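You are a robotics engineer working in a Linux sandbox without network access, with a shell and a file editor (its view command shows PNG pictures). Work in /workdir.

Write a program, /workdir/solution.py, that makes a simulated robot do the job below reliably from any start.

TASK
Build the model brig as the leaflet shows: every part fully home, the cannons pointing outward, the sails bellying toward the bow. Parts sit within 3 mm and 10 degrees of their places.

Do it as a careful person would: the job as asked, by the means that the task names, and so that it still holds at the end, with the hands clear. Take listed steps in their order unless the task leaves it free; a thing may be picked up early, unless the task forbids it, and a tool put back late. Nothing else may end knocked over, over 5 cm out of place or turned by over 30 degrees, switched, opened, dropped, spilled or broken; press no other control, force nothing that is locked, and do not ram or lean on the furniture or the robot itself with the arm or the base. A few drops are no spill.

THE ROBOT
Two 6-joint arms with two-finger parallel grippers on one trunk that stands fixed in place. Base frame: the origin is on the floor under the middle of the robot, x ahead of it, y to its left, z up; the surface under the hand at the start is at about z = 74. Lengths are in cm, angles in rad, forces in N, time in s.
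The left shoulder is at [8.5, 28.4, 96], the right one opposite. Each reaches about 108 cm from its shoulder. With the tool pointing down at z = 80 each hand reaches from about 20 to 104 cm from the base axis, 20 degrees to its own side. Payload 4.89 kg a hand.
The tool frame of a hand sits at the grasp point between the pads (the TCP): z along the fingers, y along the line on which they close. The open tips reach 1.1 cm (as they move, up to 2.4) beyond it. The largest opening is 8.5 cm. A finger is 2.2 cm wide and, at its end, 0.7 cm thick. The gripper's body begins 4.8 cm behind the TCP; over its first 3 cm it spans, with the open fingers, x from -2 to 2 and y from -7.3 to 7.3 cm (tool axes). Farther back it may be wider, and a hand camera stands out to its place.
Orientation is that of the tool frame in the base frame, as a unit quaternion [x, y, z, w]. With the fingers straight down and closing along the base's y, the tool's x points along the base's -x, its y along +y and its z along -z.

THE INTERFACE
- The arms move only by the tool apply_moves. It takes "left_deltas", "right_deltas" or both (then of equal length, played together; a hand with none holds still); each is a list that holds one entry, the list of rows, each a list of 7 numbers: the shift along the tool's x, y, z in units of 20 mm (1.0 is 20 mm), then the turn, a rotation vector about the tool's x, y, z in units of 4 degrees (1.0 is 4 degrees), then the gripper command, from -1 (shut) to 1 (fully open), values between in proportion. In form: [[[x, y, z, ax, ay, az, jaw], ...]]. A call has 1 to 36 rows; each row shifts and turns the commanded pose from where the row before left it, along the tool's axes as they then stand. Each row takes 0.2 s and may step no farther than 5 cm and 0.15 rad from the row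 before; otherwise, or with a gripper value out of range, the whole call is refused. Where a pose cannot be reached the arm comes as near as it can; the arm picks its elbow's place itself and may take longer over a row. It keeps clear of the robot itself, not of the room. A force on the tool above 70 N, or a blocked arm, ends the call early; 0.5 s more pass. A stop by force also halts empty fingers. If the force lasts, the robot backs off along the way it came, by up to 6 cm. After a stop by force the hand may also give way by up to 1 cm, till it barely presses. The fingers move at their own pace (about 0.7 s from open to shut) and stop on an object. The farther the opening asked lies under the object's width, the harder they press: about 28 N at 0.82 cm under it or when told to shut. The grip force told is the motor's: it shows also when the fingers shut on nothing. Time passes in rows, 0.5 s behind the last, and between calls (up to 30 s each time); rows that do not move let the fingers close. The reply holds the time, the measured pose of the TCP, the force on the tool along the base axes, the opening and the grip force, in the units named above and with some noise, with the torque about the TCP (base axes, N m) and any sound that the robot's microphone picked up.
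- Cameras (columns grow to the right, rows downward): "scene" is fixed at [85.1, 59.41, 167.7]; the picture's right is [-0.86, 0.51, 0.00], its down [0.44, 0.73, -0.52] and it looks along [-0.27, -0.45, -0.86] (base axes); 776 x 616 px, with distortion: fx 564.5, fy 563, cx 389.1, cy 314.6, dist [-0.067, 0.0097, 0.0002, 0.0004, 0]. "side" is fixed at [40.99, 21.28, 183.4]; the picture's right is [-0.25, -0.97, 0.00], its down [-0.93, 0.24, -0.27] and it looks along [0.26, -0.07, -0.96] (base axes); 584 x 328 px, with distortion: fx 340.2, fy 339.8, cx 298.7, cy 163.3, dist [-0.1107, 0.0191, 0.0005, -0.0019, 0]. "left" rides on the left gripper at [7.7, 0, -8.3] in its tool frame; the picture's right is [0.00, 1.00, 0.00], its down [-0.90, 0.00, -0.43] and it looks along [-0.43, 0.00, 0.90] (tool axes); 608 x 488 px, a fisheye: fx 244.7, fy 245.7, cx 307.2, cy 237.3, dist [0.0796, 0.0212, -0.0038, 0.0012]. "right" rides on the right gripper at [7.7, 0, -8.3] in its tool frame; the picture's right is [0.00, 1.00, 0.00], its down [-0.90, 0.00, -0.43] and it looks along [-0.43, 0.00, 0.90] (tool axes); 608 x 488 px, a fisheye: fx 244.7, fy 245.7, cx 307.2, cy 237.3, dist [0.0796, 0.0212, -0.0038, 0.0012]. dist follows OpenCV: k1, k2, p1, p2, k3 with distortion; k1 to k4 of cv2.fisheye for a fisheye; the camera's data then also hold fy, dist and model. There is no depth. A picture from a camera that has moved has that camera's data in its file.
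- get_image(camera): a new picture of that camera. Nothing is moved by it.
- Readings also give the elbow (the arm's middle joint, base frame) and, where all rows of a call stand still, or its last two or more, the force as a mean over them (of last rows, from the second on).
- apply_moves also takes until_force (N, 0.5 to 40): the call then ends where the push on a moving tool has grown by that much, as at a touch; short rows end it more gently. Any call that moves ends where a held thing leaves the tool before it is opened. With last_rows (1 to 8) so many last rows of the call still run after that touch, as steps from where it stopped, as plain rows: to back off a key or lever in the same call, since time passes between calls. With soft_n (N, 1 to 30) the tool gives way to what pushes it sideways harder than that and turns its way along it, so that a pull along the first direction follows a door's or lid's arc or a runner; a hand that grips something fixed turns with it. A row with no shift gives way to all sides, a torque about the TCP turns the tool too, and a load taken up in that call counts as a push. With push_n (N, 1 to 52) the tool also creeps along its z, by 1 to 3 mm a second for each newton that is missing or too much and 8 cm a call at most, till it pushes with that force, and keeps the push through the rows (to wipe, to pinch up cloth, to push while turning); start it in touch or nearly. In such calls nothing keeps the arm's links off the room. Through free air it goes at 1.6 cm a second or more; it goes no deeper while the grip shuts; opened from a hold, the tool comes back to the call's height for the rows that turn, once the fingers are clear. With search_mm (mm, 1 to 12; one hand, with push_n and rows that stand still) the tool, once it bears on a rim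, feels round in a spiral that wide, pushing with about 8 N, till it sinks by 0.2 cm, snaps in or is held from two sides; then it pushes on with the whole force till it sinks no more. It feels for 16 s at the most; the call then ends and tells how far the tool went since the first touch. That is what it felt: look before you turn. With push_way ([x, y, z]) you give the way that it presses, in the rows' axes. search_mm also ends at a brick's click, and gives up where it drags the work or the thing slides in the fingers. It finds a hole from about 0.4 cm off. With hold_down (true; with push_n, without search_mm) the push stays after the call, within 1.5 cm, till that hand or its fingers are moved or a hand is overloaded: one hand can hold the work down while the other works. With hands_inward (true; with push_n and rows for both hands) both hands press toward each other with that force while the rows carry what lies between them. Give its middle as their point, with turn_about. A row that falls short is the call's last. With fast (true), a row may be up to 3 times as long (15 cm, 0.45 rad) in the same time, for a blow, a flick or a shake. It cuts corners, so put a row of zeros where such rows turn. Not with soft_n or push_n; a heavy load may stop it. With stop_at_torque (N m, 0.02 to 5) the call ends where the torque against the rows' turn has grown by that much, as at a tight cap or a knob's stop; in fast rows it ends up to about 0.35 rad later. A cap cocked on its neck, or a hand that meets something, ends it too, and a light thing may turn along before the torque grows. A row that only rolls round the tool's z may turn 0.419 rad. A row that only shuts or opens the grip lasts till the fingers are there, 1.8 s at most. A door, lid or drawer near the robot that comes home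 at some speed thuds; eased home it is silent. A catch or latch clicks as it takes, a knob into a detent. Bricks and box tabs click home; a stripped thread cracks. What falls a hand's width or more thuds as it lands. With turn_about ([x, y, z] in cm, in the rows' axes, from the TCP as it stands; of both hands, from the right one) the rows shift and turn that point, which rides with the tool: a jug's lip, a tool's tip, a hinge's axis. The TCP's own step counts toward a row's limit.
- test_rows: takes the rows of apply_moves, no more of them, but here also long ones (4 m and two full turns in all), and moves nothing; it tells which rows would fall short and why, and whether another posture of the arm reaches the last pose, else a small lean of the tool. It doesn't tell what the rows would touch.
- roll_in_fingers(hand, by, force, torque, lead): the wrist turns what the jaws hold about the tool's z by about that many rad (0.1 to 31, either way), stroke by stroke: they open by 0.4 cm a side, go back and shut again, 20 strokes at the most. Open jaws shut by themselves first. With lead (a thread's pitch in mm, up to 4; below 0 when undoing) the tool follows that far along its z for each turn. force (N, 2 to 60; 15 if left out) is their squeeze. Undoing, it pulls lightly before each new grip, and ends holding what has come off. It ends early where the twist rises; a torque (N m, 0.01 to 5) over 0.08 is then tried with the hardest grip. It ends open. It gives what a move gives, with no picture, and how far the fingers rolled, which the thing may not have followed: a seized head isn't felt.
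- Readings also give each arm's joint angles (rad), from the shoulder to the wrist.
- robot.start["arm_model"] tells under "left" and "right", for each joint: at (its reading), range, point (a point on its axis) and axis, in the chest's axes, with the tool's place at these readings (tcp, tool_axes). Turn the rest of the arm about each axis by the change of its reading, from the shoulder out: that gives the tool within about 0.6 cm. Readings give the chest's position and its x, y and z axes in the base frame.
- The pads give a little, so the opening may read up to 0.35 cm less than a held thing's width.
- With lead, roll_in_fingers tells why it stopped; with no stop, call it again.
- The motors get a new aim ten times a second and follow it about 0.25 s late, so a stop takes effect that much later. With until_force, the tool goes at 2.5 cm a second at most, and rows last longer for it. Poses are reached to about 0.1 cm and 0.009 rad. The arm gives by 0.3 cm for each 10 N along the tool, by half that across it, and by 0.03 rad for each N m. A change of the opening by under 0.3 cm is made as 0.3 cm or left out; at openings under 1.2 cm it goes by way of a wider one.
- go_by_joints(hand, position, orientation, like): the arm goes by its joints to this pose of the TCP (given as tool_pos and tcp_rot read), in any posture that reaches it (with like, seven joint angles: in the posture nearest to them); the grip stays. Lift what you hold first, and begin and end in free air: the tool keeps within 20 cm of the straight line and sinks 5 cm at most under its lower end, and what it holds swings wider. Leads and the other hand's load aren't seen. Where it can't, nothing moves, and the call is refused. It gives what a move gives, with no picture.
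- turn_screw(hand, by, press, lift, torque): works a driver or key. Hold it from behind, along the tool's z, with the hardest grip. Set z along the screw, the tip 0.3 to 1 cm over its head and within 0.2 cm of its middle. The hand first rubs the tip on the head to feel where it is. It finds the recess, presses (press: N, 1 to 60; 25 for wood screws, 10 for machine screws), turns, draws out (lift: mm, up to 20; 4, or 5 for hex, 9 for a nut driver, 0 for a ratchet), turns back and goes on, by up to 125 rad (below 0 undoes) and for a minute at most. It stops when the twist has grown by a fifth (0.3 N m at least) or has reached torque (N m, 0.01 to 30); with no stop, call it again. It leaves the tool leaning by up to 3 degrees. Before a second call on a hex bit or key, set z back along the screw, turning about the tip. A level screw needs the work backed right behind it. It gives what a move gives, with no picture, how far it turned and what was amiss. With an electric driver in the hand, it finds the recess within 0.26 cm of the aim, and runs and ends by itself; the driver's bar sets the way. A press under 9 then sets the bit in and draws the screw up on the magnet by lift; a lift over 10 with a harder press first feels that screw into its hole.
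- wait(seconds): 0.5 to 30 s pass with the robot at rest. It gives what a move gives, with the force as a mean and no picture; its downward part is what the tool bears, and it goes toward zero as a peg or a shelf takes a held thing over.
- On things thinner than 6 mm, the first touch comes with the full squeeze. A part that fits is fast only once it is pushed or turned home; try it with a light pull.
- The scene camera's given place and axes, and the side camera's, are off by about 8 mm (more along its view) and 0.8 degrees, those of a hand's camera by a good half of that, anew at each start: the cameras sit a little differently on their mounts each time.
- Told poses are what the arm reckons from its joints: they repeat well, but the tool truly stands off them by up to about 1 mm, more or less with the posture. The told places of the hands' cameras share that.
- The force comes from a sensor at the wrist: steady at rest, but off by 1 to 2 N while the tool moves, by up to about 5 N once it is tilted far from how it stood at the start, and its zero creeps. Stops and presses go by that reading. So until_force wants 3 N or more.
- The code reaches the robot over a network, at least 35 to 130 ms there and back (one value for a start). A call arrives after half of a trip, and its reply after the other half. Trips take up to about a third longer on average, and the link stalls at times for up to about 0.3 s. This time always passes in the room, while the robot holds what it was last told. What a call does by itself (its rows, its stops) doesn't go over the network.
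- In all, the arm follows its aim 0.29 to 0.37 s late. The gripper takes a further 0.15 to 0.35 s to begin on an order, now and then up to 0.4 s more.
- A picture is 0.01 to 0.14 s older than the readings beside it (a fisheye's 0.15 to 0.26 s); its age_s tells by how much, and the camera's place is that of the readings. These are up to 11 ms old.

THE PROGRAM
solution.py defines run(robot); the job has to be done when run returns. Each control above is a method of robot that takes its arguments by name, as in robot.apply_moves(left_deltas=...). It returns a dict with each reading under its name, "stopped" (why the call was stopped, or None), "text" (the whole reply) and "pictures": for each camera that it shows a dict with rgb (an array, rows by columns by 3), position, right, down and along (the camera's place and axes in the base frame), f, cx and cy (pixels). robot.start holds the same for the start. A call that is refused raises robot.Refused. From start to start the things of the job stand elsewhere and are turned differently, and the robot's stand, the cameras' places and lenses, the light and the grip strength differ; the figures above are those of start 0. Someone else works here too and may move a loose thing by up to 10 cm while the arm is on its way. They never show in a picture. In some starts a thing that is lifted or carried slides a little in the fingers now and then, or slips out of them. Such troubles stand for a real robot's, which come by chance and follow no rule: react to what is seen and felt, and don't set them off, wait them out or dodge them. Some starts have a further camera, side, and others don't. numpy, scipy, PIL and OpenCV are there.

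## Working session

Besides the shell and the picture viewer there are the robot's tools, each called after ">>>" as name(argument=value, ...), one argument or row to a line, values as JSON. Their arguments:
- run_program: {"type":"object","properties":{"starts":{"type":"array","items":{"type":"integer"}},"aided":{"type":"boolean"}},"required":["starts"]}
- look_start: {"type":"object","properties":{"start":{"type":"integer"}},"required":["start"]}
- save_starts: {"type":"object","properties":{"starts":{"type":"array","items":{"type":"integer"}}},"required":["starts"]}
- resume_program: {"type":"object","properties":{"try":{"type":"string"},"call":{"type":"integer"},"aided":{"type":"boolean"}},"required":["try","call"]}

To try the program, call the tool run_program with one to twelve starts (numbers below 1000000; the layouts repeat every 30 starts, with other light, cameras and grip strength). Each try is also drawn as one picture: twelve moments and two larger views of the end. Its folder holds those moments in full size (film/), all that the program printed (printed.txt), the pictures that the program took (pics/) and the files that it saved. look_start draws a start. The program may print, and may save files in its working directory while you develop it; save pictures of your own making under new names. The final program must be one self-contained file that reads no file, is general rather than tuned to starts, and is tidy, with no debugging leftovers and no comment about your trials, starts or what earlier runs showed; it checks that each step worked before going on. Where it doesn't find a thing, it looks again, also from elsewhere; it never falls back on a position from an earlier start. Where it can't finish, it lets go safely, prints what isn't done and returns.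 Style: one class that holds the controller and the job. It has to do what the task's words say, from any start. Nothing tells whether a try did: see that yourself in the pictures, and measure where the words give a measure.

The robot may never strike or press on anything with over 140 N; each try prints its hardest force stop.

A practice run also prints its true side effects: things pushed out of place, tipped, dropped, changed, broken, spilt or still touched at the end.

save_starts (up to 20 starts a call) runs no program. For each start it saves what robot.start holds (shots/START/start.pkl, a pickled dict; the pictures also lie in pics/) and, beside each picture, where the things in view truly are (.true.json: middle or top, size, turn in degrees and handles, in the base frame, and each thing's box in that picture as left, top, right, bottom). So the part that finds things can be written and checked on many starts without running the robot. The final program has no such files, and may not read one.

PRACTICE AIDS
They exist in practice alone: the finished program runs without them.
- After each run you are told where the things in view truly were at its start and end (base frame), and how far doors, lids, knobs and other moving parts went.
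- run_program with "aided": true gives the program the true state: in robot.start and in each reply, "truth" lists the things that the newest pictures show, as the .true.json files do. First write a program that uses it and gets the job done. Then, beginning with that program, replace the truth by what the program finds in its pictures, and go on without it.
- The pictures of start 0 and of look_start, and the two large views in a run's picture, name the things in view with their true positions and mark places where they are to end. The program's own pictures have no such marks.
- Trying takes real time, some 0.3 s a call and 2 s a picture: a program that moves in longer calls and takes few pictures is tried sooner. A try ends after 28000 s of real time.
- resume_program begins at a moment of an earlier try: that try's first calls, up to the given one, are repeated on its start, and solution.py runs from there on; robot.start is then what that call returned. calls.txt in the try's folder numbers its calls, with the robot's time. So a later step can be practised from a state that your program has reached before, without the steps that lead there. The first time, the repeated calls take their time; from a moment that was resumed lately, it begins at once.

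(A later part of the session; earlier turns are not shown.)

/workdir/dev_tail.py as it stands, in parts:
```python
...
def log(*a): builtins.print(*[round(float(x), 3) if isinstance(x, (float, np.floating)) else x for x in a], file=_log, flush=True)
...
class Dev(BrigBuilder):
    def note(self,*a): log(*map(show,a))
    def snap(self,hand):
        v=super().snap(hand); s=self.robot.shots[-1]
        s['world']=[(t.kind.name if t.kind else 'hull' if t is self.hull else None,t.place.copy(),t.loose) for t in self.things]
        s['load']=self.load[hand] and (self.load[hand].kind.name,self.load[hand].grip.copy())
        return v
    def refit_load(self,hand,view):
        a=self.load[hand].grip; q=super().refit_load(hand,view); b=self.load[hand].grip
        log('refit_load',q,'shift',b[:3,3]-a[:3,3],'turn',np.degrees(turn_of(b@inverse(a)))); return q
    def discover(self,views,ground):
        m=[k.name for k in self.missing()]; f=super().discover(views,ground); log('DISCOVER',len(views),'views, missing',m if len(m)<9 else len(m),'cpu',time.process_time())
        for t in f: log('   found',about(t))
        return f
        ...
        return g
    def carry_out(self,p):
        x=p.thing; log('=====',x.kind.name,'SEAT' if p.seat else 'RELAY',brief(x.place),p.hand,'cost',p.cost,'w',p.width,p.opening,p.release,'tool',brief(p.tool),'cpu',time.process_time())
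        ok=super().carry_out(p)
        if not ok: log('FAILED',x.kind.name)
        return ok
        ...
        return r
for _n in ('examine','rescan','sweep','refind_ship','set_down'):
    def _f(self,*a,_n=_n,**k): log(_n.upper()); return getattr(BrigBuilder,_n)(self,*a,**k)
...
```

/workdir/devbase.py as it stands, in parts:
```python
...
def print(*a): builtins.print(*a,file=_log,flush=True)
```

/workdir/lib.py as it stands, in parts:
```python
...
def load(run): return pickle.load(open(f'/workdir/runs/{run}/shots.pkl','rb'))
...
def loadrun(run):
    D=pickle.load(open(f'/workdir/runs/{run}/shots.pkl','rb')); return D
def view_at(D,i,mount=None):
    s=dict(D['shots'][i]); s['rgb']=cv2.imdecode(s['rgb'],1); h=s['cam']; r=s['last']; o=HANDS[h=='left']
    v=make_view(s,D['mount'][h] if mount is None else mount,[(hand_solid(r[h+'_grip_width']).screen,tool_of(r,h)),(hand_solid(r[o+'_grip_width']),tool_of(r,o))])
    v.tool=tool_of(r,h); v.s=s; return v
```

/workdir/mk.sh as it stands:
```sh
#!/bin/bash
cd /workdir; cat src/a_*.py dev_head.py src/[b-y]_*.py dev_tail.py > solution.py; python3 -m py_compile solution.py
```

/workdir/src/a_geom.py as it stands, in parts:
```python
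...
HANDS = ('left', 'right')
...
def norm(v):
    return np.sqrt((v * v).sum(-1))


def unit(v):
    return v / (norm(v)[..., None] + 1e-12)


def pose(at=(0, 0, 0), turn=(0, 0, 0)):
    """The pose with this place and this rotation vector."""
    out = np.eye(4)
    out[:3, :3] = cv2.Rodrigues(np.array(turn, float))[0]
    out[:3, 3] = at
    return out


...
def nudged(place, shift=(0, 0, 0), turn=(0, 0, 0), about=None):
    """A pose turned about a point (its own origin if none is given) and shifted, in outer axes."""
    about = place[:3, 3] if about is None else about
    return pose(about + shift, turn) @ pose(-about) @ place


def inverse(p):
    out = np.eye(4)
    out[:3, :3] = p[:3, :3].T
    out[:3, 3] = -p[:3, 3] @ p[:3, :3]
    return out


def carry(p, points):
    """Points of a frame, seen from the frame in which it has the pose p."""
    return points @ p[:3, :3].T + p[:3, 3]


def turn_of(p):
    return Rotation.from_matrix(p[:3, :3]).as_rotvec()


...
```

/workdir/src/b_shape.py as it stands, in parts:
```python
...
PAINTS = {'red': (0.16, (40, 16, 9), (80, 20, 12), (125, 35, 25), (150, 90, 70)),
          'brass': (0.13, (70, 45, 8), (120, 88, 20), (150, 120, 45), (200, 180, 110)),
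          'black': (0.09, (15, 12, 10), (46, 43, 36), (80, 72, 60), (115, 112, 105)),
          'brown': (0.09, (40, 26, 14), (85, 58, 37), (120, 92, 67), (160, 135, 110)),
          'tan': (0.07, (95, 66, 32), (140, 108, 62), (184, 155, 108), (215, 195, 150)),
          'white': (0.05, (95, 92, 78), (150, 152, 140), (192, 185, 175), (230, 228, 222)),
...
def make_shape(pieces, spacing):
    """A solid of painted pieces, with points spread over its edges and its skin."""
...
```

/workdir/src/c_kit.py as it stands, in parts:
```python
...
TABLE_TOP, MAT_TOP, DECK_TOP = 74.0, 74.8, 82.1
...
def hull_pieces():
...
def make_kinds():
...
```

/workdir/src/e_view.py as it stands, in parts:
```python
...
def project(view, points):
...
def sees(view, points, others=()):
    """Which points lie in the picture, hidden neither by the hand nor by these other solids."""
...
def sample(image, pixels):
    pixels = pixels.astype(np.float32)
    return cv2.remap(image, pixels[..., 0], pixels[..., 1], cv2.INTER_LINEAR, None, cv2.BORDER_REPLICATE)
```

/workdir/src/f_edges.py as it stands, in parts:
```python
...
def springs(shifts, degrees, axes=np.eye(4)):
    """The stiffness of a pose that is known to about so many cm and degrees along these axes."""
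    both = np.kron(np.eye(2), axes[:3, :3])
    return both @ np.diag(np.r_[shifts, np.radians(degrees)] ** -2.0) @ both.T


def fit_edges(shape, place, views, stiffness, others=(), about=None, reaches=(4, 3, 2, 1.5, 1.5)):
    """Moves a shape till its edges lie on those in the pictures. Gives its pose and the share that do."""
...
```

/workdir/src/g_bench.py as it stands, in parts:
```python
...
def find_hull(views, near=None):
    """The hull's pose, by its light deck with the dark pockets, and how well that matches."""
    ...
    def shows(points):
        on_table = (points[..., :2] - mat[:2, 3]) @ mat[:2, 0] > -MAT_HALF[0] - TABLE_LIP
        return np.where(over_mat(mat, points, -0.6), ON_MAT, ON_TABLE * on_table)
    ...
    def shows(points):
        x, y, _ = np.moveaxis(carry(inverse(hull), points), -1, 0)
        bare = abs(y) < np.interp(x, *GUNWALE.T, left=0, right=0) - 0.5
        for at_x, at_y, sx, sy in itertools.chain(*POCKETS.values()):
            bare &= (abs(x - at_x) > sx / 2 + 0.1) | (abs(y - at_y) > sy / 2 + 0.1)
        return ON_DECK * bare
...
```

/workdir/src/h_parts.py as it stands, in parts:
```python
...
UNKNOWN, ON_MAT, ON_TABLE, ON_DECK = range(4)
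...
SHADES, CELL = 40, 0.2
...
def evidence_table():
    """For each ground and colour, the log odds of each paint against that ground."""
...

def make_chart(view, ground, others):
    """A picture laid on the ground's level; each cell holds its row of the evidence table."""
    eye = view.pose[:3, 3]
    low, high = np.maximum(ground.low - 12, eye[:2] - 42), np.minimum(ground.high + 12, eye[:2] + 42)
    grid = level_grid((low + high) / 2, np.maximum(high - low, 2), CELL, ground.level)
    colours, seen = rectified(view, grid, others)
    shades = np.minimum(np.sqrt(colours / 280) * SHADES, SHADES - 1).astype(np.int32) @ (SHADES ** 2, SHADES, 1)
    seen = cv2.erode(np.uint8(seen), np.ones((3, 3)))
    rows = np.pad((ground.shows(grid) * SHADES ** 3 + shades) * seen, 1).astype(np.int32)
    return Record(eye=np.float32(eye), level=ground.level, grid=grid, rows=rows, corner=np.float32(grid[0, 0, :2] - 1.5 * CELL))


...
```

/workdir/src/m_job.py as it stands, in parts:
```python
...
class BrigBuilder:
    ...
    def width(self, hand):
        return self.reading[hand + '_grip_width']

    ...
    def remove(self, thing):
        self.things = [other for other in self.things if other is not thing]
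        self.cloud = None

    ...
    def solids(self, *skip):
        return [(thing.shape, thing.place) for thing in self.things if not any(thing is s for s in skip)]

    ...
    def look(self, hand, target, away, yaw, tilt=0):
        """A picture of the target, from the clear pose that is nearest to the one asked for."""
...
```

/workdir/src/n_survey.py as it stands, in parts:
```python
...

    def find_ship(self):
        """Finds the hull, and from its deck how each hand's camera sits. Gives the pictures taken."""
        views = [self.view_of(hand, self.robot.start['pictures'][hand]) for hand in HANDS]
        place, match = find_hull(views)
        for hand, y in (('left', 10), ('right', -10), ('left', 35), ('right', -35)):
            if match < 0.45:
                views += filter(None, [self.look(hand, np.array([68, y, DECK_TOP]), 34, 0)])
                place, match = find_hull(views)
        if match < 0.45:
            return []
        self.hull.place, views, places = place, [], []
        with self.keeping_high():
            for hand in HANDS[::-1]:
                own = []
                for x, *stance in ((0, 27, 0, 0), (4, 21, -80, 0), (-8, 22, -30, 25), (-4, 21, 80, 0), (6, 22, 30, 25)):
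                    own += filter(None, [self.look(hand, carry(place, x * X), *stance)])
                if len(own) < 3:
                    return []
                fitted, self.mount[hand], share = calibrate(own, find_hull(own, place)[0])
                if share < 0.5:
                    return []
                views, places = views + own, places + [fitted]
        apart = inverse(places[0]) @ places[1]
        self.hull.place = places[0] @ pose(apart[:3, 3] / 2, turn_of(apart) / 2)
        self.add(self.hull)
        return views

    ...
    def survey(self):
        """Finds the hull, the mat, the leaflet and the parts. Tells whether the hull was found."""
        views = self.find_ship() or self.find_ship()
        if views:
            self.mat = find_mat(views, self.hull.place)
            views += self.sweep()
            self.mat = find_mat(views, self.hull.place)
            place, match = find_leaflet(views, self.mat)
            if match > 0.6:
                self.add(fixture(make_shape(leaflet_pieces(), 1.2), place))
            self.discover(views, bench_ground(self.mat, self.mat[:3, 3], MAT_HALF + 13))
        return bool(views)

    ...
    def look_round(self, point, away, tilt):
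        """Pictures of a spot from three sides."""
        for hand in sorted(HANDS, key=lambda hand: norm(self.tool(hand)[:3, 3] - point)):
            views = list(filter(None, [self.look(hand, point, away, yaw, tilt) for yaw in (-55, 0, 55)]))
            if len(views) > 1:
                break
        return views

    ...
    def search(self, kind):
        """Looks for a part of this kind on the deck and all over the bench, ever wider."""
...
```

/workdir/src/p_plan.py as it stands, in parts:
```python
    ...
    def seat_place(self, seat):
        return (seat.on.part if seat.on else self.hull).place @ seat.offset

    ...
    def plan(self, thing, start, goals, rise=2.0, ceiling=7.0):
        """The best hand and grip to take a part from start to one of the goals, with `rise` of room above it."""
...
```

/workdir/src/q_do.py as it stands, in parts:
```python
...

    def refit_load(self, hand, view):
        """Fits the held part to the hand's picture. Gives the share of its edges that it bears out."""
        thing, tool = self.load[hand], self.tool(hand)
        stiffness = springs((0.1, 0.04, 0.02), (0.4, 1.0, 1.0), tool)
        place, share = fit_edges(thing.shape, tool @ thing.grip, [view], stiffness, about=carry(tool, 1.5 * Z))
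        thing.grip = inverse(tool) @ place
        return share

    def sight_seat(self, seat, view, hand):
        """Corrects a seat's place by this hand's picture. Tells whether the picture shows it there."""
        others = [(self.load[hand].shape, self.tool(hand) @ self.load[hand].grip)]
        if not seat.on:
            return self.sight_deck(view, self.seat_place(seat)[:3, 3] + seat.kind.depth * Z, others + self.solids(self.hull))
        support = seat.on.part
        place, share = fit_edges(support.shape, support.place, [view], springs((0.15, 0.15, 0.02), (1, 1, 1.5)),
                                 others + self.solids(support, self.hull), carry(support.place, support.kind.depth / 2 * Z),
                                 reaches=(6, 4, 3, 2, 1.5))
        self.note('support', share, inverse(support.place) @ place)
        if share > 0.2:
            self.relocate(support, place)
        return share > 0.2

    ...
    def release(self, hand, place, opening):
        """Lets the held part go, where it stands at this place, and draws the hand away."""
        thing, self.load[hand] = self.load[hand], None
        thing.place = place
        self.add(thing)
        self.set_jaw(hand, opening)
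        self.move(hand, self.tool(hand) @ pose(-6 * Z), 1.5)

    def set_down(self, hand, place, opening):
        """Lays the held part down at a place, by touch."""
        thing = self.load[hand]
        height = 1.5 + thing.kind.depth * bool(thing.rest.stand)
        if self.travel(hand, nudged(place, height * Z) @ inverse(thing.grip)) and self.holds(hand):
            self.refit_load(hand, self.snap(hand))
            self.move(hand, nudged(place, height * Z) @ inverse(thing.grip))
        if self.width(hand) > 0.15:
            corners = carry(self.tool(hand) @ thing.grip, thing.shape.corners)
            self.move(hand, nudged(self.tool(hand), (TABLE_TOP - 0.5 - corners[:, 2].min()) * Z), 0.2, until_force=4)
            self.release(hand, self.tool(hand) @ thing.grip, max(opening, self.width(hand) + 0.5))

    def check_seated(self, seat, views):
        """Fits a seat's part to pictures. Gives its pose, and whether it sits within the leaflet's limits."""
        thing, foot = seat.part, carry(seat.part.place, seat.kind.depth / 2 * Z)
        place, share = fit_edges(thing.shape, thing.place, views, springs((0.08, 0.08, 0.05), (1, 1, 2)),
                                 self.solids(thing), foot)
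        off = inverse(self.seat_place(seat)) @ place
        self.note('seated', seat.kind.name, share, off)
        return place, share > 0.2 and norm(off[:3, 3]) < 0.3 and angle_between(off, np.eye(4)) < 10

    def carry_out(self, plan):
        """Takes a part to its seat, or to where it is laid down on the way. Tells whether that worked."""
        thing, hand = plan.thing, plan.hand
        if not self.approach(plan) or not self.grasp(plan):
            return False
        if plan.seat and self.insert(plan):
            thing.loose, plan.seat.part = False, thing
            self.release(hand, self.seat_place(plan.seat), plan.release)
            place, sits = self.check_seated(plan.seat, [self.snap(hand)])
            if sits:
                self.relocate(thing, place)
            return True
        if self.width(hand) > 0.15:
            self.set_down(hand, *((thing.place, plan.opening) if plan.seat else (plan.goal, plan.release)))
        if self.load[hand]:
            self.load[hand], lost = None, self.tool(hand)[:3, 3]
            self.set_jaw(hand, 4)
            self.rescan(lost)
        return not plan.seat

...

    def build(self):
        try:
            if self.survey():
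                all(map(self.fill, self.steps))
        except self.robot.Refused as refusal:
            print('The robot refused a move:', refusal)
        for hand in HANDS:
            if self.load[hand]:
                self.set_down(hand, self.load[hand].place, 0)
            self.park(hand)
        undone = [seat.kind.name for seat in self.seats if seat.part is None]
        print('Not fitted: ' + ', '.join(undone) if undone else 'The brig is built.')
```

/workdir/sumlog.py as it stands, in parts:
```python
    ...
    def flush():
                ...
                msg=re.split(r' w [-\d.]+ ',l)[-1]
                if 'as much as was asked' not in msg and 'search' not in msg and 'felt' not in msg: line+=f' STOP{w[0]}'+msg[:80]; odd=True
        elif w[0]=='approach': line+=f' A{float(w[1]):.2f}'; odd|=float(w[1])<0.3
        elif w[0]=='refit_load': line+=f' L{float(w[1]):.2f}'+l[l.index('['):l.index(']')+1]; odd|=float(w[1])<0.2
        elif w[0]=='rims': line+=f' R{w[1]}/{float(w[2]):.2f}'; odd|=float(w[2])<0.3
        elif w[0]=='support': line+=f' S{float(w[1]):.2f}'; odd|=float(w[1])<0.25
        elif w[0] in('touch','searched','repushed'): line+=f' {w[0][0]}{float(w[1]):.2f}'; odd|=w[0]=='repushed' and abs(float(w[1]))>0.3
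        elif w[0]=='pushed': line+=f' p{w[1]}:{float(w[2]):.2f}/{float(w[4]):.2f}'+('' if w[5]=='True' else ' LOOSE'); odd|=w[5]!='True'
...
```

View /workdir/v/a.png

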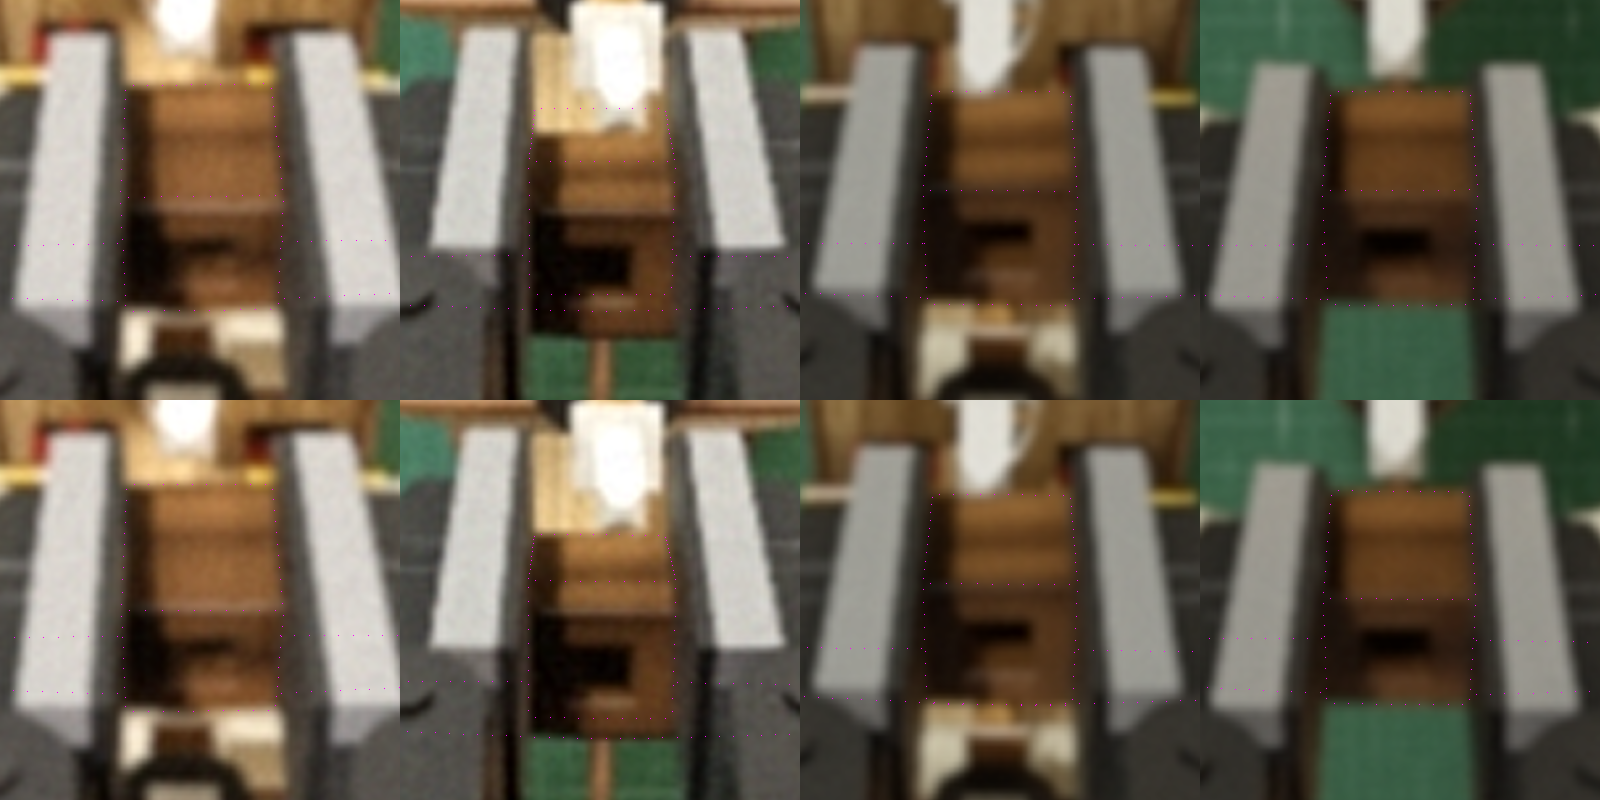

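```bash
cd /workdir && cp -r src old/src3 && python3 - <<'EOF'
import re
def sub(f,a,b):
    s=open(f).read(); assert s.count(a)==1,(f,a,s.count(a)); open(f,'w').write(s.replace(a,b))
def between(f,a,b,new):
    s=open(f).read(); i=s.index(a); j=s.index(b,i); open(f,'w').write(s[:i]+new+s[j:])
f='src/h_parts.py'
sub(f,'''def make_chart(view, ground, others):''','''def evidence_rows(grounds, colours):
    shades = np.minimum(np.sqrt(colours / 280) * SHADES, SHADES - 1).astype(np.int32)
    return grounds * SHADES ** 3 + shades @ (SHADES ** 2, SHADES, 1)


def likeness(thing, views, others):
    """The mean log odds that a thing's paints show at its place, rather than the bench or the deck."""
    shape, total, area = thing.shape, 0.0, 0.5
    at, ways = carry(thing.place, shape.skin_at), shape.skin_way @ thing.place[:3, :3].T
    for view in views:
        areas = shape.skin_area * np.maximum((unit(view.pose[:3, 3] - at) * ways).sum(1), 0)
        areas *= sees(view, at + 0.08 * ways, others) & (shape.skin_paint != list(PAINTS).index('cloth'))
        colours = sample(view.smooth, project(view, at)[None])[0] * view.gains
        odds = [evidence_table()[evidence_rows(ground, colours), shape.skin_paint] for ground in (ON_TABLE, ON_DECK)]
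        total, area = total + areas @ np.minimum(*odds), area + areas.sum()
    return total / area


def make_chart(view, ground, others):''')
between(f,"    shades = np.minimum(np.sqrt(colours / 280) * SHADES, SHADES - 1).astype(np.int32) @","    return Record(eye=",'''    seen = cv2.erode(np.uint8(seen), np.ones((3, 3)))
    rows = np.pad(evidence_rows(ground.shows(grid), colours) * seen, 1).astype(np.int32)
''')
f='src/n_survey.py'
between(f,"    def find_ship(self):","        self.hull.place, views, places",'''    def find_ship(self, ahead):
        """Finds the hull, and from its deck how each hand's camera sits. Gives the pictures taken."""
        self.mount = dict.fromkeys(HANDS, np.eye(4))
        views = [self.look('right', np.array([ahead, y, DECK_TOP]), 35, 0) for y in (-8, 18)]
        place, match = find_hull(list(filter(None, views)))
        self.note('hull', match, place)
        if match < 0.55:
            return []
''')
sub(f,"views = self.find_ship() or self.find_ship()","views = self.find_ship(62) or self.find_ship(74) or self.find_ship(50)")
sub(f,"""                if share < 0.5:""","""                self.note('calibrated', share)
                if share < 0.5:""")
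f='src/q_do.py'
between(f,"    def refit_load(","    def sight_seat(",'''    def refit_load(self, hand, view):
        """Fits the held part to the hand's picture; it may have slid or tipped in the fingers."""
        thing, tool, fits = self.load[hand], self.tool(hand), []
        pads = carry(tool, 1.5 * Z)
        for slip in itertools.product((0, -0.25, 0.25), (0, 0.3, 0.6), (0, -4, 4, -8, 8)):
            aside, down, tip = slip
            guess = nudged(tool @ thing.grip, aside * tool[:3, 0] - down * Z, np.radians(tip) * tool[:3, 1], pads)
            stiffness = springs((0.1, 0.04, 0.1 if down else 0.02), (0.4, 2 if tip else 1, 1), tool)
            place, share = fit_edges(thing.shape, guess, [view], stiffness, about=pads)
            fits.append(Record(place=place, merit=share - 0.07 * any(slip) - 0.04 * np.count_nonzero(slip)))
        thing.grip = inverse(tool) @ max(fits, key=lambda fit: fit.merit).place
        self.note('load', fits[0].merit, max(fit.merit for fit in fits))

''')
between(f,"    def check_seated(","    def carry_out(",'''    def shows(self, thing, views):
        """Whether a fitted part shows in these pictures or, failing that, in closer ones."""
        self.note('shows', thing.kind.name, likeness(thing, views, self.solids()))
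        return (likeness(thing, views, self.solids()) > -0.1
                or likeness(thing, self.look_round(carry(thing.place, thing.shape.middle), 20, 25), self.solids()) > -0.3)

''')
between(f,"            thing.loose, plan.seat.part = False, thing","        if self.width(hand) > 0.15:\n            self.set_down(hand, *(",'''            self.release(hand, self.seat_place(plan.seat), plan.release)
            if self.shows(thing, [self.snap(hand)]):
                thing.loose, plan.seat.part = False, thing
            else:
                self.remove(thing)
            return not thing.loose
''')
between(f,"    def build(self):","        for hand in HANDS:\n            if self.load",'''    def inspect(self):
        """Looks the finished ship over; a seat whose part does not show counts as empty."""
        views = self.look_round(carry(self.hull.place, 8 * Z), 30, 30)
        for seat in self.seats:
            if not self.shows(seat.part, views):
                seat.part = None

    def build(self):
        try:
            if self.survey() and all(map(self.fill, self.steps)):
                self.inspect()
        except self.robot.Refused as refusal:
            print('The robot refused a move:', refusal)
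''')
f='dev_tail.py'
between(f,"    def refit_load(","    def discover(",'''    def refit_load(self,hand,view):
        a=self.load[hand].grip; super().refit_load(hand,view); b=self.load[hand].grip
        log('refit_load',0,'shift',b[:3,3]-a[:3,3],'turn',np.degrees(turn_of(b@inverse(a))))
''')
sub(f,"'refind_ship','set_down')","'refind_ship','set_down','inspect')")
f='sumlog.py'
between(f,"        elif w[0]=='refit_load'","        elif w[0]=='rims'",'''        elif w[0]=='load': slid=float(w[2])>float(w[1]); line+=f' L{float(w[1]):.2f}'+(f'>{float(w[2]):.2f}' if slid else ''); odd|=slid or float(w[1])<0.25
        elif w[0]=='refit_load': line+=l[l.index('['):l.index(']')+1] if not slid else l[l.index('['):]
        elif w[0]=='shows': line+=f' H{float(w[-1]):.1f}'; odd|=float(w[-1])<0
        elif w[0] in('hull','calibrated'): line+=f' {w[0]} {w[1]}'; odd|=float(w[1])<0.65
        elif w[0]=='INSPECT': flush(); line='INSPECT'; odd=False
''')
sub(f,"odd|=w[0]=='repushed' and abs(float(w[1]))>0.3","odd|=w[0]=='repushed' and not -0.8<float(w[1])<0.3 or w[0]=='searched'")
sub(f,"if 'as much as was asked' not in msg and","if 'it sank and' not in msg and 'as much as was asked' not in msg and")
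EOF
./mk.sh; cat > t13.py <<'EOF'
from devlib import *
import re, collections
K=make_kinds(); H=make_shape(hull_pieces(),0.5)
R=collections.defaultdict(lambda:([],[]))
for run in sys.argv[1:]:
    D=loadrun(run); L=open(f'runs/{run}/log.txt').read().splitlines()
    pics=[]; after=[]
    for l in L:
        m=re.search(r'picture (\d+)',l)
        if m: pics.append(int(m[1]))
        if l.startswith('seated'): after.append(pics[-1])
    for j,i in enumerate(after):
        v=view_at(D,i); w=v.s['world']; n,p,_=w[-1]; k=K[n]; th=Record(shape=k.shape,place=p)
        sol=lambda v:[(H if a=='hull' else K[a].shape,b) for a,b,c in v.s['world'] if a]+[(k.shape,p)]
        R[n][0].append(likeness(th,[v],sol(v)))
        for i2 in after[:j]:
            v=view_at(D,i2)
            if norm(v.pose[:3,3]-p[:3,3])<25 and v.pose[2,3]>p[2,3]+6: R[n][1].append(likeness(th,[v],sol(v)))
for n,(a,b) in R.items(): print(f'{n:12}','there',np.percentile(a,[0,50,100]).round(2),'gone',len(b),np.percentile([x for x in b if x] or [9],[0,50,90,100]).round(2))
EOF
python3 t13.py 013_start34 013_start45 013_start35
```

```text
cannon       there [1.89 2.92 3.63] gone 18 [-1.54 -1.35 -1.06 -0.87]
boat         there [0.89 1.69 1.74] gone 12 [-1.52 -1.23 -0.99 -0.84]
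deck house   there [3.37 3.73 3.77] gone 9 [-1.92 -1.72 -1.49 -1.49]
helm         there [0.71 1.02 1.4 ] gone 10 [-0.13  0.3   0.51  0.52]
mast         there [0.51 0.91 1.45] gone 34 [-1.68 -0.97 -0.36 -0.06]
wide sail    there [-0.42 -0.24  0.17] gone 49 [-1.63 -1.   -0.54  0.5 ]
topmast      there [2.04 2.46 2.75] gone 56 [-1.96 -1.04 -0.24  0.55]
narrow sail  there [-0.64 -0.24  0.  ] gone 32 [-1.79 -0.51 -0.18  0.16]
pennant      there [-0.04  0.79  1.18] gone 34 [-1.79 -0.65 -0.21  0.33]
```

```bash
cd /workdir && cat > ed.py <<'EOF'
def sub(f,a,b):
    f='/workdir/'+f; s=open(f).read(); assert s.count(a)==1,(f,a,s.count(a)); open(f,'w').write(s.replace(a,b))
def between(f,a,b,new):
    f='/workdir/'+f; s=open(f).read(); i=s.index(a); j=s.index(b,i) if b else len(s); open(f,'w').write(s[:i]+new+s[j:])
EOF
python3 - <<'EOF'
from ed import *
between('src/q_do.py',"    def shows(","    def carry_out(",'''    def shows(self, thing, views):
        """Whether a fitted part's colours and edges show in these pictures or, failing that, in closer ones."""
        def bear_out(views):
            share = fit_edges(thing.shape, thing.place, views, springs([0.08] * 3, (1, 1, 2)), self.solids(thing))[1]
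            self.note('shows', thing.kind.name, share, likeness(thing, views, self.solids()) + 5 * (share - 0.25))
            return likeness(thing, views, self.solids()) + 5 * (share - 0.25) > 0

        return bear_out(views) or bear_out(self.look_round(carry(thing.place, thing.shape.middle), 20, 25))

''')
sub('src/h_parts.py',"""        areas *= sees(view, at + 0.08 * ways, others) & (shape.skin_paint != list(PAINTS).index('cloth'))""","""        areas *= sees(view, at + 0.08 * ways, others) & (shape.skin_paint != list(PAINTS).index('cloth'))""")
EOF
./mk.sh
```

```text
(no output)
```

>>> run_program(
  starts=[33,37,44,47,50,46],
)

```text
start 33: the program ran to its end; ended at 1087 s after 484 calls; force stops 0; side effects: none; picture: runs/014_start33/film.png
truly, at the start (base frame, cm): ship cannon middle [57.1, 25.8, 75.3], turned 89.0 degrees; ship cannon middle [61.2, 11.1, 76.1], turned -80.0 degrees; ship cannon middle [65.7, 20.0, 76.1], turned -88.0 degrees; ship cannon middle [71.8, 13.1, 76.1], turned -2.0 degrees; deck house middle [59.3, 3.2, 76.7], turned -114.0 degrees; ship boat middle [71.4, 5.9, 76.0], turned -72.0 degrees; ship helm middle [69.7, -6.7, 76.8], turned -98.0 degrees; thick mast middle [86.0, -22.0, 80.9], turned -90.0 degrees; wide sail middle [83.0, 46.2, 78.9], turned -90.0 degrees; topmast middle [61.3, -22.6, 79.5], turned 127.0 degrees; narrow sail middle [67.0, 46.2, 79.1], turned -90.0 degrees; pennant middle [67.4, -32.5, 76.8], turned -89.0 degrees; thick mast middle [86.0, -29.0, 80.9], turned -90.0 degrees; wide sail middle [83.0, 38.7, 78.9], turned -90.0 degrees; topmast middle [74.3, -32.9, 79.5], turned -80.0 degrees; narrow sail middle [67.0, 38.7, 79.1], turned -90.0 degrees
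truly, at the end (base frame, cm): ship cannon middle [83.7, 14.5, 82.9], turned 90.0 degrees; ship cannon middle [76.3, 6.0, 82.9], turned -90.0 degrees; ship cannon middle [76.3, 14.5, 82.9], turned -90.0 degrees; ship cannon middle [83.7, 6.0, 82.9], turned 90.0 degrees; deck house middle [80.0, 23.3, 83.5], turned -90.0 degrees; ship boat middle [80.0, 10.3, 82.8], turned 90.0 degrees; ship helm middle [80.0, 28.4, 83.6], turned -90.0 degrees; thick mast middle [80.0, 18.3, 86.1], turned -90.0 degrees; wide sail middle [80.0, 0.6, 88.0], turned -90.0 degrees; topmast middle [80.0, 18.1, 95.6], turned -180.0 degrees; narrow sail middle [73.4, -12.1, 76.0], turned -42.0 degrees; pennant middle [67.4, -32.5, 76.8], turned -88.0 degrees; thick mast middle [80.0, 1.5, 86.1], turned -90.0 degrees; wide sail middle [80.0, 17.5, 88.0], turned -89.0 degrees; topmast middle [80.0, 1.5, 95.6], turned -90.0 degrees; narrow sail middle [80.1, 17.3, 96.4], turned -90.0 degrees
Not fitted: narrow sail, pennant, pennant

start 37: the program ran to its end; ended at 738 s after 413 calls; force stops 0; side effects: none; picture: runs/014_start37/film.png
truly, at the start (base frame, cm): ship cannon middle [48.7, 27.9, 76.1], turned 39.0 degrees; ship cannon middle [51.9, 16.7, 76.1], turned -88.0 degrees; ship cannon middle [55.3, 2.0, 76.1], turned -29.0 degrees; ship cannon middle [61.2, 14.7, 76.1], turned -180.0 degrees; deck house middle [52.6, -9.6, 76.7], turned -140.0 degrees; ship boat middle [61.6, 2.6, 76.0], turned -96.0 degrees; ship helm middle [51.4, -3.4, 76.8], turned 91.0 degrees; thick mast middle [76.0, -27.0, 80.9], turned -90.0 degrees; wide sail middle [73.0, 41.2, 78.9], turned -90.0 degrees; topmast middle [49.5, -28.9, 79.5], turned -18.0 degrees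; narrow sail middle [57.0, 41.2, 79.1], turned -90.0 degrees; pennant middle [71.0, -38.4, 76.8], turned 8.0 degrees; thick mast middle [76.0, -34.0, 80.9], turned -90.0 degrees; wide sail middle [73.0, 33.7, 78.9], turned -90.0 degrees; topmast middle [54.9, -35.7, 79.5], turned -4.0 degrees; narrow sail middle [57.0, 33.7, 79.1], turned -90.0 degrees
truly, at the end (base frame, cm): ship cannon middle [73.7, 9.5, 82.9], turned 90.0 degrees; ship cannon middle [66.3, 1.0, 82.9], turned -90.0 degrees; ship cannon middle [66.4, 9.5, 82.9], turned -90.0 degrees; ship cannon middle [73.7, 1.0, 82.9], turned 90.0 degrees; deck house middle [70.1, 18.3, 83.5], turned 90.0 degrees; ship boat middle [70.0, 5.3, 82.8], turned 90.0 degrees; ship helm middle [70.0, 23.4, 83.6], turned 89.0 degrees; thick mast middle [70.0, 13.3, 86.1], turned -90.0 degrees; wide sail middle [70.1, -4.4, 88.0], turned -90.0 degrees; topmast middle [70.0, 13.2, 95.6], turned 0.0 degrees; narrow sail middle [70.1, -4.4, 96.4], turned -90.0 degrees; pennant middle [70.0, 11.8, 101.0], turned -90.0 degrees; thick mast middle [70.0, -3.5, 86.1], turned -90.0 degrees; wide sail middle [70.1, 12.4, 88.0], turned -90.0 degrees; topmast middle [70.1, -3.6, 95.6], turned 0.0 degrees; narrow sail middle [70.1, 12.3, 96.4], turned -91.0 degrees
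The brig is built.

start 44: the program ran to its end; ended at 758 s after 401 calls; force stops 0; side effects: none; picture: runs/014_start44/film.png
truly, at the start (base frame, cm): ship cannon middle [46.7, 14.0, 75.3], turned 9.0 degrees; ship cannon middle [60.2, 28.5, 76.1], turned 27.0 degrees; ship cannon middle [59.4, 18.8, 76.1], turned -42.0 degrees; ship cannon middle [55.7, 14.4, 76.1], turned -81.0 degrees; deck house middle [59.9, -1.3, 76.7], turned 151.0 degrees; ship boat middle [58.9, 7.7, 76.0], turned -56.0 degrees; ship helm middle [48.4, -4.5, 76.8], turned 107.0 degrees; thick mast middle [76.0, -22.0, 80.9], turned -90.0 degrees; wide sail middle [73.0, 46.2, 78.9], turned -90.0 degrees; topmast middle [69.9, -25.7, 79.5], turned 52.0 degrees; narrow sail middle [57.0, 46.2, 79.1], turned -90.0 degrees; pennant middle [85.0, -22.0, 74.7], turned 66.0 degrees; thick mast middle [76.0, -29.0, 80.9], turned -90.0 degrees; wide sail middle [73.0, 38.7, 78.9], turned -90.0 degrees; topmast middle [49.9, -21.4, 79.5], turned 61.0 degrees; narrow sail middle [57.0, 38.7, 79.1], turned -90.0 degrees
truly, at the end (base frame, cm): ship cannon middle [66.3, 14.5, 82.9], turned -91.0 degrees; ship cannon middle [73.7, 14.5, 82.9], turned 90.0 degrees; ship cannon middle [73.8, 6.0, 82.9], turned 90.0 degrees; ship cannon middle [66.3, 6.0, 82.9], turned -90.0 degrees; deck house middle [70.0, 23.3, 83.5], turned 90.0 degrees; ship boat middle [70.0, 10.3, 82.8], turned -90.0 degrees; ship helm middle [70.0, 28.4, 83.6], turned 90.0 degrees; thick mast middle [70.0, 18.3, 86.1], turned -90.0 degrees; wide sail middle [70.1, 0.6, 88.0], turned -90.0 degrees; topmast middle [70.0, 1.4, 95.6], turned 91.0 degrees; narrow sail middle [70.1, 0.6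, 96.4], turned -89.0 degrees; pennant middle [70.1, 16.8, 101.0], turned -90.0 degrees; thick mast middle [70.0, 1.5, 86.1], turned -90.0 degrees; wide sail middle [70.1, 17.4, 88.0], turned -90.0 degrees; topmast middle [70.1, 18.2, 95.6], turned 90.0 degrees; narrow sail middle [70.1, 17.4, 96.4], turned -90.0 degrees
The brig is built.

start 47: the program ran to its end; ended at 773 s after 415 calls; force stops 0; side effects: none; picture: runs/014_start47/film.png
truly, at the start (base frame, cm): ship cannon middle [46.0, 7.4, 74.8], turned -172.0 degrees; ship cannon middle [50.7, 29.2, 76.1], turned 65.0 degrees; ship cannon middle [58.4, 26.3, 76.1], turned -87.0 degrees; ship cannon middle [58.7, 19.9, 76.1], turned 14.0 degrees; deck house middle [60.3, -0.4, 76.7], turned 3.0 degrees; ship boat middle [56.1, 8.3, 76.0], turned -106.0 degrees; ship helm middle [54.2, 1.3, 76.8], turned 66.0 degrees; thick mast middle [76.0, -17.0, 80.9], turned -90.0 degrees; wide sail middle [73.0, 51.2, 78.9], turned -90.0 degrees; topmast middle [55.0, -27.9, 79.5], turned -78.0 degrees; narrow sail middle [57.0, 51.2, 79.1], turned -90.0 degrees; pennant middle [60.9, -14.6, 76.8], turned 151.0 degrees; thick mast middle [76.0, -24.0, 80.9], turned -90.0 degrees; wide sail middle [73.0, 43.7, 78.9], turned -90.0 degrees; topmast middle [49.3, -17.4, 79.5], turned -178.0 degrees; narrow sail middle [57.0, 43.7, 79.1], turned -90.0 degrees
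truly, at the end (base frame, cm): ship cannon middle [66.3, 19.5, 82.9], turned -90.0 degrees; ship cannon middle [73.7, 11.0, 82.9], turned 90.0 degrees; ship cannon middle [66.3, 11.0, 82.9], turned -91.0 degrees; ship cannon middle [73.7, 19.5, 82.9], turned 90.0 degrees; deck house middle [70.1, 28.2, 83.5], turned -90.0 degrees; ship boat middle [70.0, 15.3, 82.8], turned -90.0 degrees; ship helm middle [70.0, 33.4, 83.6], turned 90.0 degrees; thick mast middle [70.0, 23.3, 86.1], turned -90.0 degrees; wide sail middle [70.0, 5.6, 88.0], turned -90.0 degrees; topmast middle [70.0, 6.4, 95.6], turned -89.0 degrees; narrow sail middle [70.1, 5.6, 96.4], turned -90.0 degrees; pennant middle [70.1, 5.0, 101.0], turned -89.0 degrees; thick mast middle [70.0, 6.5, 86.1], turned -90.0 degrees; wide sail middle [70.1, 22.4, 88.0], turned -91.0 degrees; topmast middle [70.0, 23.2, 95.6], turned -90.0 degrees; narrow sail middle [70.1, 22.3, 96.4], turned -90.0 degrees
The brig is built.

start 50: the program ran to its end; ended at 821 s after 448 calls; force stops 0; side effects: none; picture: runs/014_start50/film.png
truly, at the start (base frame, cm): ship cannon middle [51.6, 57.1, 76.1], turned 45.0 degrees; ship cannon middle [43.6, 44.1, 76.1], turned -3.0 degrees; ship cannon middle [56.1, 22.5, 76.1], turned -93.0 degrees; ship cannon middle [51.0, 17.9, 76.1], turned -134.0 degrees; deck house middle [45.2, 8.7, 76.7], turned 69.0 degrees; ship boat middle [54.7, 10.0, 76.0], turned 147.0 degrees; ship helm middle [45.3, -5.5, 76.8], turned -113.0 degrees; thick mast middle [71.0, -17.0, 80.9], turned -90.0 degrees; wide sail middle [68.0, 51.2, 78.9], turned -90.0 degrees; topmast middle [66.2, -16.3, 79.5], turned 37.0 degrees; narrow sail middle [52.0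, 51.2, 79.1], turned -90.0 degrees; pennant middle [44.6, -23.4, 76.8], turned 179.0 degrees; thick mast middle [71.0, -24.0, 80.9], turned -90.0 degrees; wide sail middle [68.0, 43.7, 78.9], turned -90.0 degrees; topmast middle [83.7, -9.3, 75.0], turned 94.0 degrees; narrow sail middle [52.0, 43.7, 79.1], turned -90.0 degrees
truly, at the end (base frame, cm): ship cannon middle [68.7, 11.0, 82.9], turned 90.0 degrees; ship cannon middle [68.7, 19.5, 82.9], turned 90.0 degrees; ship cannon middle [61.3, 11.0, 82.9], turned -90.0 degrees; ship cannon middle [61.3, 19.5, 82.9], turned -90.0 degrees; deck house middle [65.0, 28.3, 83.5], turned 90.0 degrees; ship boat middle [65.0, 15.3, 82.8], turned -90.0 degrees; ship helm middle [65.0, 33.4, 83.6], turned -90.0 degrees; thick mast middle [65.0, 23.3, 86.1], turned -90.0 degrees; wide sail middle [65.1, 5.6, 88.0], turned -89.0 degrees; topmast middle [65.1, 6.4, 95.6], turned 0.0 degrees; narrow sail middle [65.1, 5.6, 96.4], turned -90.0 degrees; pennant middle [65.0, 5.0, 101.0], turned -90.0 degrees; thick mast middle [65.0, 6.5, 86.1], turned -90.0 degrees; wide sail middle [65.1, 22.4, 88.0], turned -90.0 degrees; topmast middle [65.1, 23.2, 95.6], turned 0.0 degrees; narrow sail middle [65.1, 22.4, 96.4], turned -90.0 degrees
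The brig is built.

start 46: the program ran to its end; ended at 1302 s after 554 calls; force stops 0; side effects: none; picture: runs/014_start46/film.png
truly, at the start (base frame, cm): ship cannon middle [60.4, 14.6, 76.1], turned 152.0 degrees; ship cannon middle [62.2, 25.2, 76.1], turned -65.0 degrees; ship cannon middle [65.7, 15.0, 76.1], turned -88.0 degrees; ship cannon middle [68.9, 9.4, 76.1], turned -33.0 degrees; deck house middle [61.4, -1.5, 76.7], turned -105.0 degrees; ship boat middle [69.4, 2.0, 76.0], turned -90.0 degrees; ship helm middle [68.9, -16.8, 76.8], turned 150.0 degrees; thick mast middle [86.0, -27.0, 80.9], turned -90.0 degrees; wide sail middle [83.0, 41.2, 78.9], turned -90.0 degrees; topmast middle [91.7, -33.8, 79.5], turned -94.0 degrees; narrow sail middle [67.0, 41.2, 79.1], turned -90.0 degrees; pennant middle [73.8, -26.5, 76.8], turned 4.0 degrees; thick mast middle [86.0, -34.0, 80.9], turned -90.0 degrees; wide sail middle [83.0, 33.7, 78.9], turned -90.0 degrees; topmast middle [64.8, -34.9, 79.5], turned 135.0 degrees; narrow sail middle [67.0, 33.7, 79.1], turned -90.0 degrees
truly, at the end (base frame, cm): ship cannon middle [83.8, 9.5, 82.9], turned 90.0 degrees; ship cannon middle [76.3, 9.5, 82.9], turned -90.0 degrees; ship cannon middle [76.3, 1.0, 82.9], turned -90.0 degrees; ship cannon middle [83.8, 1.0, 82.9], turned 90.0 degrees; deck house middle [80.0, 18.3, 83.5], turned -90.0 degrees; ship boat middle [80.0, 5.2, 82.8], turned 90.0 degrees; ship helm middle [80.0, 23.4, 83.6], turned -90.0 degrees; thick mast middle [80.0, 13.3, 86.1], turned -90.0 degrees; wide sail middle [80.0, -4.3, 88.0], turned -90.0 degrees; topmast middle [80.0, 13.3, 95.6], turned -90.0 degrees; narrow sail middle [63.9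, -13.7, 76.0], turned -45.0 degrees; pennant middle [73.8, -26.5, 76.8], turned 4.0 degrees; thick mast middle [80.0, -3.5, 86.1], turned -90.0 degrees; wide sail middle [80.0, 12.5, 88.0], turned -91.0 degrees; topmast middle [80.0, -3.5, 95.6], turned 180.0 degrees; narrow sail middle [67.0, 30.4, 76.0], turned 90.0 degrees
Not fitted: narrow sail, narrow sail, pennant, pennant
```

```bash
cd /workdir; python3 sumlog.py 014_start33 014_start46 014_start37 014_start44 014_start47 014_start50 | cut -c1-700
```

```text
## 014_start33
 hull 0.797 calibrated 0.895 calibrated 0.876 SWEEP EXAMINE F:cannon [56.34 25.81 74.04] up 1.00 sc 16 sh 0.50 UNSURE
t190 cannon R l c2.8 w4.1: A0.49 SET_DOWN L0.57[-0.03 0.04 -0.] EXAMINE F:cannon [62.47 15.04 74.84] up 1.00 sc 22 sh 0.48 sure
t250 boat R l c2.8 w5.9: A0.67 SET_DOWN L0.61[-0.03 -0.02 -0.] EXAMINE F:boat [64.04 15.12 74.83] up 1.00 sc 38 sh 0.65 sure
t424 mast S r c1.3 w0.8: A0.59 L0.60[0.14 0. -0.1] R38/0.85 t1.82 s-0.13 p22:-0.14/-0.17 r-0.17 H2.7
t553 topmast S l c0.3 w0.6: A0.50 L0.54[-0.03 -0.02 0.] S0.42 t1.10 s-0.20 p22:-0.23/-0.21 r-0.24 H3.6
t640 narrow sail S l c0.7 w1.44: A0.57 L0.36>0.39[-0.01 -0. -0.05] turn [-0. -5.65 0.03] S0.56 t1.67 s0.07 p22:0.06/0.06 r0.05 H0.7
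t698 narrow sail S l c1.1 w1.44: A0.52 L0.32[-0.01 -0. 0.] S0.48 t2.96 s2.90 p22:2.85/2.94 r2.86 t2.91 s2.88 p33:2.79/2.88 r2.79 t2.38 s2.31 p45:2.22/2.31 r2.23 L0.12>0.23[-0.15 -0.06 0.51] turn [0.06 -0.34 -0.17] S0.48 t1.79 s1.75 p22:1.69/1.78 r1.69 t1.73 s1.74 p33:1.60/1.67 r1.61 t1.31 s0.84 p45:0.72/0.81 r0.75 L0.08>0.11[-0.42 -0.01 -0.15] turn [0.02 -10.21 0.02] S0.48 t0.93 s0.91 p22:0.84/0.90 r0.86 t0.94 s0.86 p33:0.81/0.89 r0.79 t0.79 s0.80 p45:0.68/0.81 r0.74 L0.24>0.26[0.18 0.01 0.12] turn [-0.04 7.41 -0.02] S0.55 t0.69 s0.63 p22:0.57/0.67 r0.57 SOUND heard thud H-1.0 H-1.0 FAILED narrow sail SWEEP EXAMINE RESCAN F:narrow sail [94.34 20.32 74.13] up -0.59 sc 30 sh 0.45 UNSURE EXAMIN
end t 1088 cpu 54.027
## 014_start46
 hull 0.834 calibrated 0.883 calibrated 0.907 SWEEP
t172 cannon R l c1.0 w1.6: A0.49 SET_DOWN L0.50[-0.06 -0.03 -0.] EXAMINE F:cannon [62.44 11.74 74.85] up 1.00 sc 23 sh 0.60 sure
t234 boat R l c2.8 w5.9: A0.82 SET_DOWN L0.67[-0.05 -0.04 -0.01] EXAMINE F:boat [62.44 11.67 74.82] up 1.00 sc 41 sh 0.78 sure
t570 narrow sail S l c0.7 w1.44: A0.68 L0.57[-0.04 -0.01 -0.] S0.57 t2.86 s2.82 p22:2.75/2.83 r2.78 t2.85 s2.79 p33:2.73/2.83 r2.74 t2.03 s2.01 p45:1.90/2.02 r1.93 L0.15[0.03 0.02 -0.] S0.53 t2.02 s2.00 p22:1.97/2.02 r1.97 t1.99 s1.99 p33:1.90/1.97 r1.87 t1.39 s1.30 p45:1.17/1.24 r1.16 L0.28>0.29[-0.17 0.01 -0.07] turn [-0.04 -6.9 -0.28] S0.50 t1.44 s1.40 p22:1.36/1.41 r1.36 t1.41 s1.36 p33:1.24/1.38 r1.27 t1.31 s1.27 p45:1.15/1.25 r1.20 L0.43[-0.03 0. 0.] S0.53 t1.32 s1.31 p22:1.26/1.34 r1.24 t1.29 s1.23 p33:1.22/1.24 r1.19 t1.16 s1.09 p45:0.98/1.07 r1.02 SET_DOWN L0.37[-0.18 0.03 -0.] FAILED narrow sail EXAMINE F:narrow sail [66.97 29.18 76.44] up -0.55 sc 70 sh 0.56 UNSURE
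t914 narrow sail S l c1.3 w1.44: A0.69 L0.53[0.02 0.01 0.] S0.52 t2.85 s2.83 p22:2.76/2.83 r2.75 t2.65 s2.61 p33:2.54/2.63 r2.56 t2.55 s2.50 p45:2.44/2.52 r2.44 L0.19>0.23[-0.42 -0. -0.04] turn [-0. -4.27 0.] S0.52 t2.64 s2.60 p22:2.56/2.62 r2.57 t2.58 s2.55 p33:2.44/2.52 r2.46 t2.46 s2.45 p45:2.34/2.39 r2.37 L0.44[0.02 0. -0.01] S0.54 t2.45 s2.43 p22:2.40/2.44 r2.40 t2.45 s2.39 p33:2.34/2.40 r2.35 t2.38 s2.40 p45:2.31/2.40 r2.33 L0.38>0.44[-0.06 -0. -0.07] turn [-0.01 -4.37 0.07] S0.53 t2.44 s2.46 p22:2.40/2.43 r2.40 t2.44 s2.42 p33:2.34/2.41 r2.37 t2.40 s2.34 p45:2.27/2.35 r2.31 SET_DOWN L0.32[-0.1 0. -0.] FAILED narrow sail EXAMINE RESCAN F:narrow sail [66.89 36.73 76.33] up -0.67 sc 68 s
t1264 narrow sail R l c0.5 w1.44: A0.44 SET_DOWN L0.41>0.46[0.03 -0. 0.07] turn [-0.19 6.15 0.76] EXAMINE F:narrow sail [63.04 -12.89 76.36] up -0.48 sc 52 sh 0.65 UNSURE
end t 1302 cpu 41.221
## 014_start37
 hull 0.862 calibrated 0.898 calibrated 0.867 SWEEP EXAMINE F:cannon [48.18 28.49 74.84] up 1.00 sc 22 sh 0.50 UNSURE
t180 cannon R l c2.8 w4.1: A0.47 SET_DOWN L0.48[-0.08 -0.06 -0.01] EXAMINE F:cannon [52.5 8.61 74.81] up 1.00 sc 23 sh 0.47 sure
t238 boat R l c2.9 w5.9: A0.62 SET_DOWN STOP[149]stopped in row 11 (left hand): the held thing left the tool; the commanded pose  EXAMINE F:boat [57.3 6. 74.81] up 1.00 sc 36 sh 0.60 sure
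end t 738 cpu 37.45
## 014_start44
 hull 0.872 calibrated 0.914 calibrated 0.925 SWEEP
t550 narrow sail S l c0.6 w1.44: A0.63 L0.60>0.60[-0.03 -0.04 0.02] turn [-0.19 2.96 0.49] S0.74 t-0.14 p22:-0.17/-0.15 r-0.16 H1.1 EXAMINE F:pennant [82.65 -22.28 74.63] up 0.00 sc 12 sh 0.57 UNSURE
t636 pennant R r c1.4 w1.4: A0.62 SET_DOWN L0.50[-0.06 -0.05 0.] EXAMINE F:pennant [52.56 -1.01 75.53] up 0.01 sc 21 sh 0.57 UNSURE
t677 pennant R l c2.8 w1.4: A0.55 SET_DOWN L0.48[-0.05 -0.03 -0.01] EXAMINE F:pennant [52.52 0.17 74.77] up 1.00 sc 13 sh 0.53 sure
end t 758 cpu 33.595
## 014_start47
 hull 0.889 calibrated 0.893 calibrated 0.893 SWEEP EXAMINE F:cannon [47.03 8.24 74.79] up -0.00 sc 15 sh 0.61 UNSURE
t181 cannon R r c5.0 w4.1: A0.56 SET_DOWN L0.48[0.13 -0.11 0.01] EXAMINE F:cannon [54.12 20.16 74.83] up 1.00 sc 22 sh 0.55 sure
t347 mast S r c0.2 w0.8: A0.64 L0.57[-0. -0.08 -0.] R89/0.88 t1.83 s-0.19 p22:-0.26/-0.26 r-0.26 H2.2
t647 pennant S r c0.5 w1.4: A0.50 L0.49>0.53[-0.1 -0.08 0.22] turn [0.05 -0.39 0.56] S0.55 t-0.28 p22:-0.61/-0.60 r-0.74 H1.8
t688 pennant R r c0.3 w1.4: A0.62 SET_DOWN L0.45[-0. -0.09 0.] EXAMINE F:pennant [53.99 0.58 74.76] up 1.00 sc 14 sh 0.58 sure
end t 773 cpu 32.616
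## 014_start50
 hull 0.861 calibrated 0.891 calibrated 0.908 SWEEP EXAMINE F:cannon [43.6 44.99 74.82] up 1.00 sc 19 sh 0.55 UNSURE EXAMINE F:cannon [50.99 57.8 74.85] up 1.00 sc 21 sh 0.56 UNSURE
t516 topmast R r c1.8 w0.92: A0.60 SET_DOWN L0.41[0.05 0.03 0.05] EXAMINE F:topmast [49.92 -0.96 76.48] up -0.17 sc 29 sh 0.55 UNSURE
t554 topmast S l c2.5 w0.6: A0.71 FAILED topmast EXAMINE F:topmast [50.02 -0.9 76.52] up -0.17 sc 36 sh 0.64 UNSURE
t585 topmast S r c2.6 w0.6: A0.62 FAILED topmast EXAMINE F:topmast [49.93 -0.95 76.48] up -0.17 sc 29 sh 0.55 UNSURE
end t 821 cpu 32.2
```

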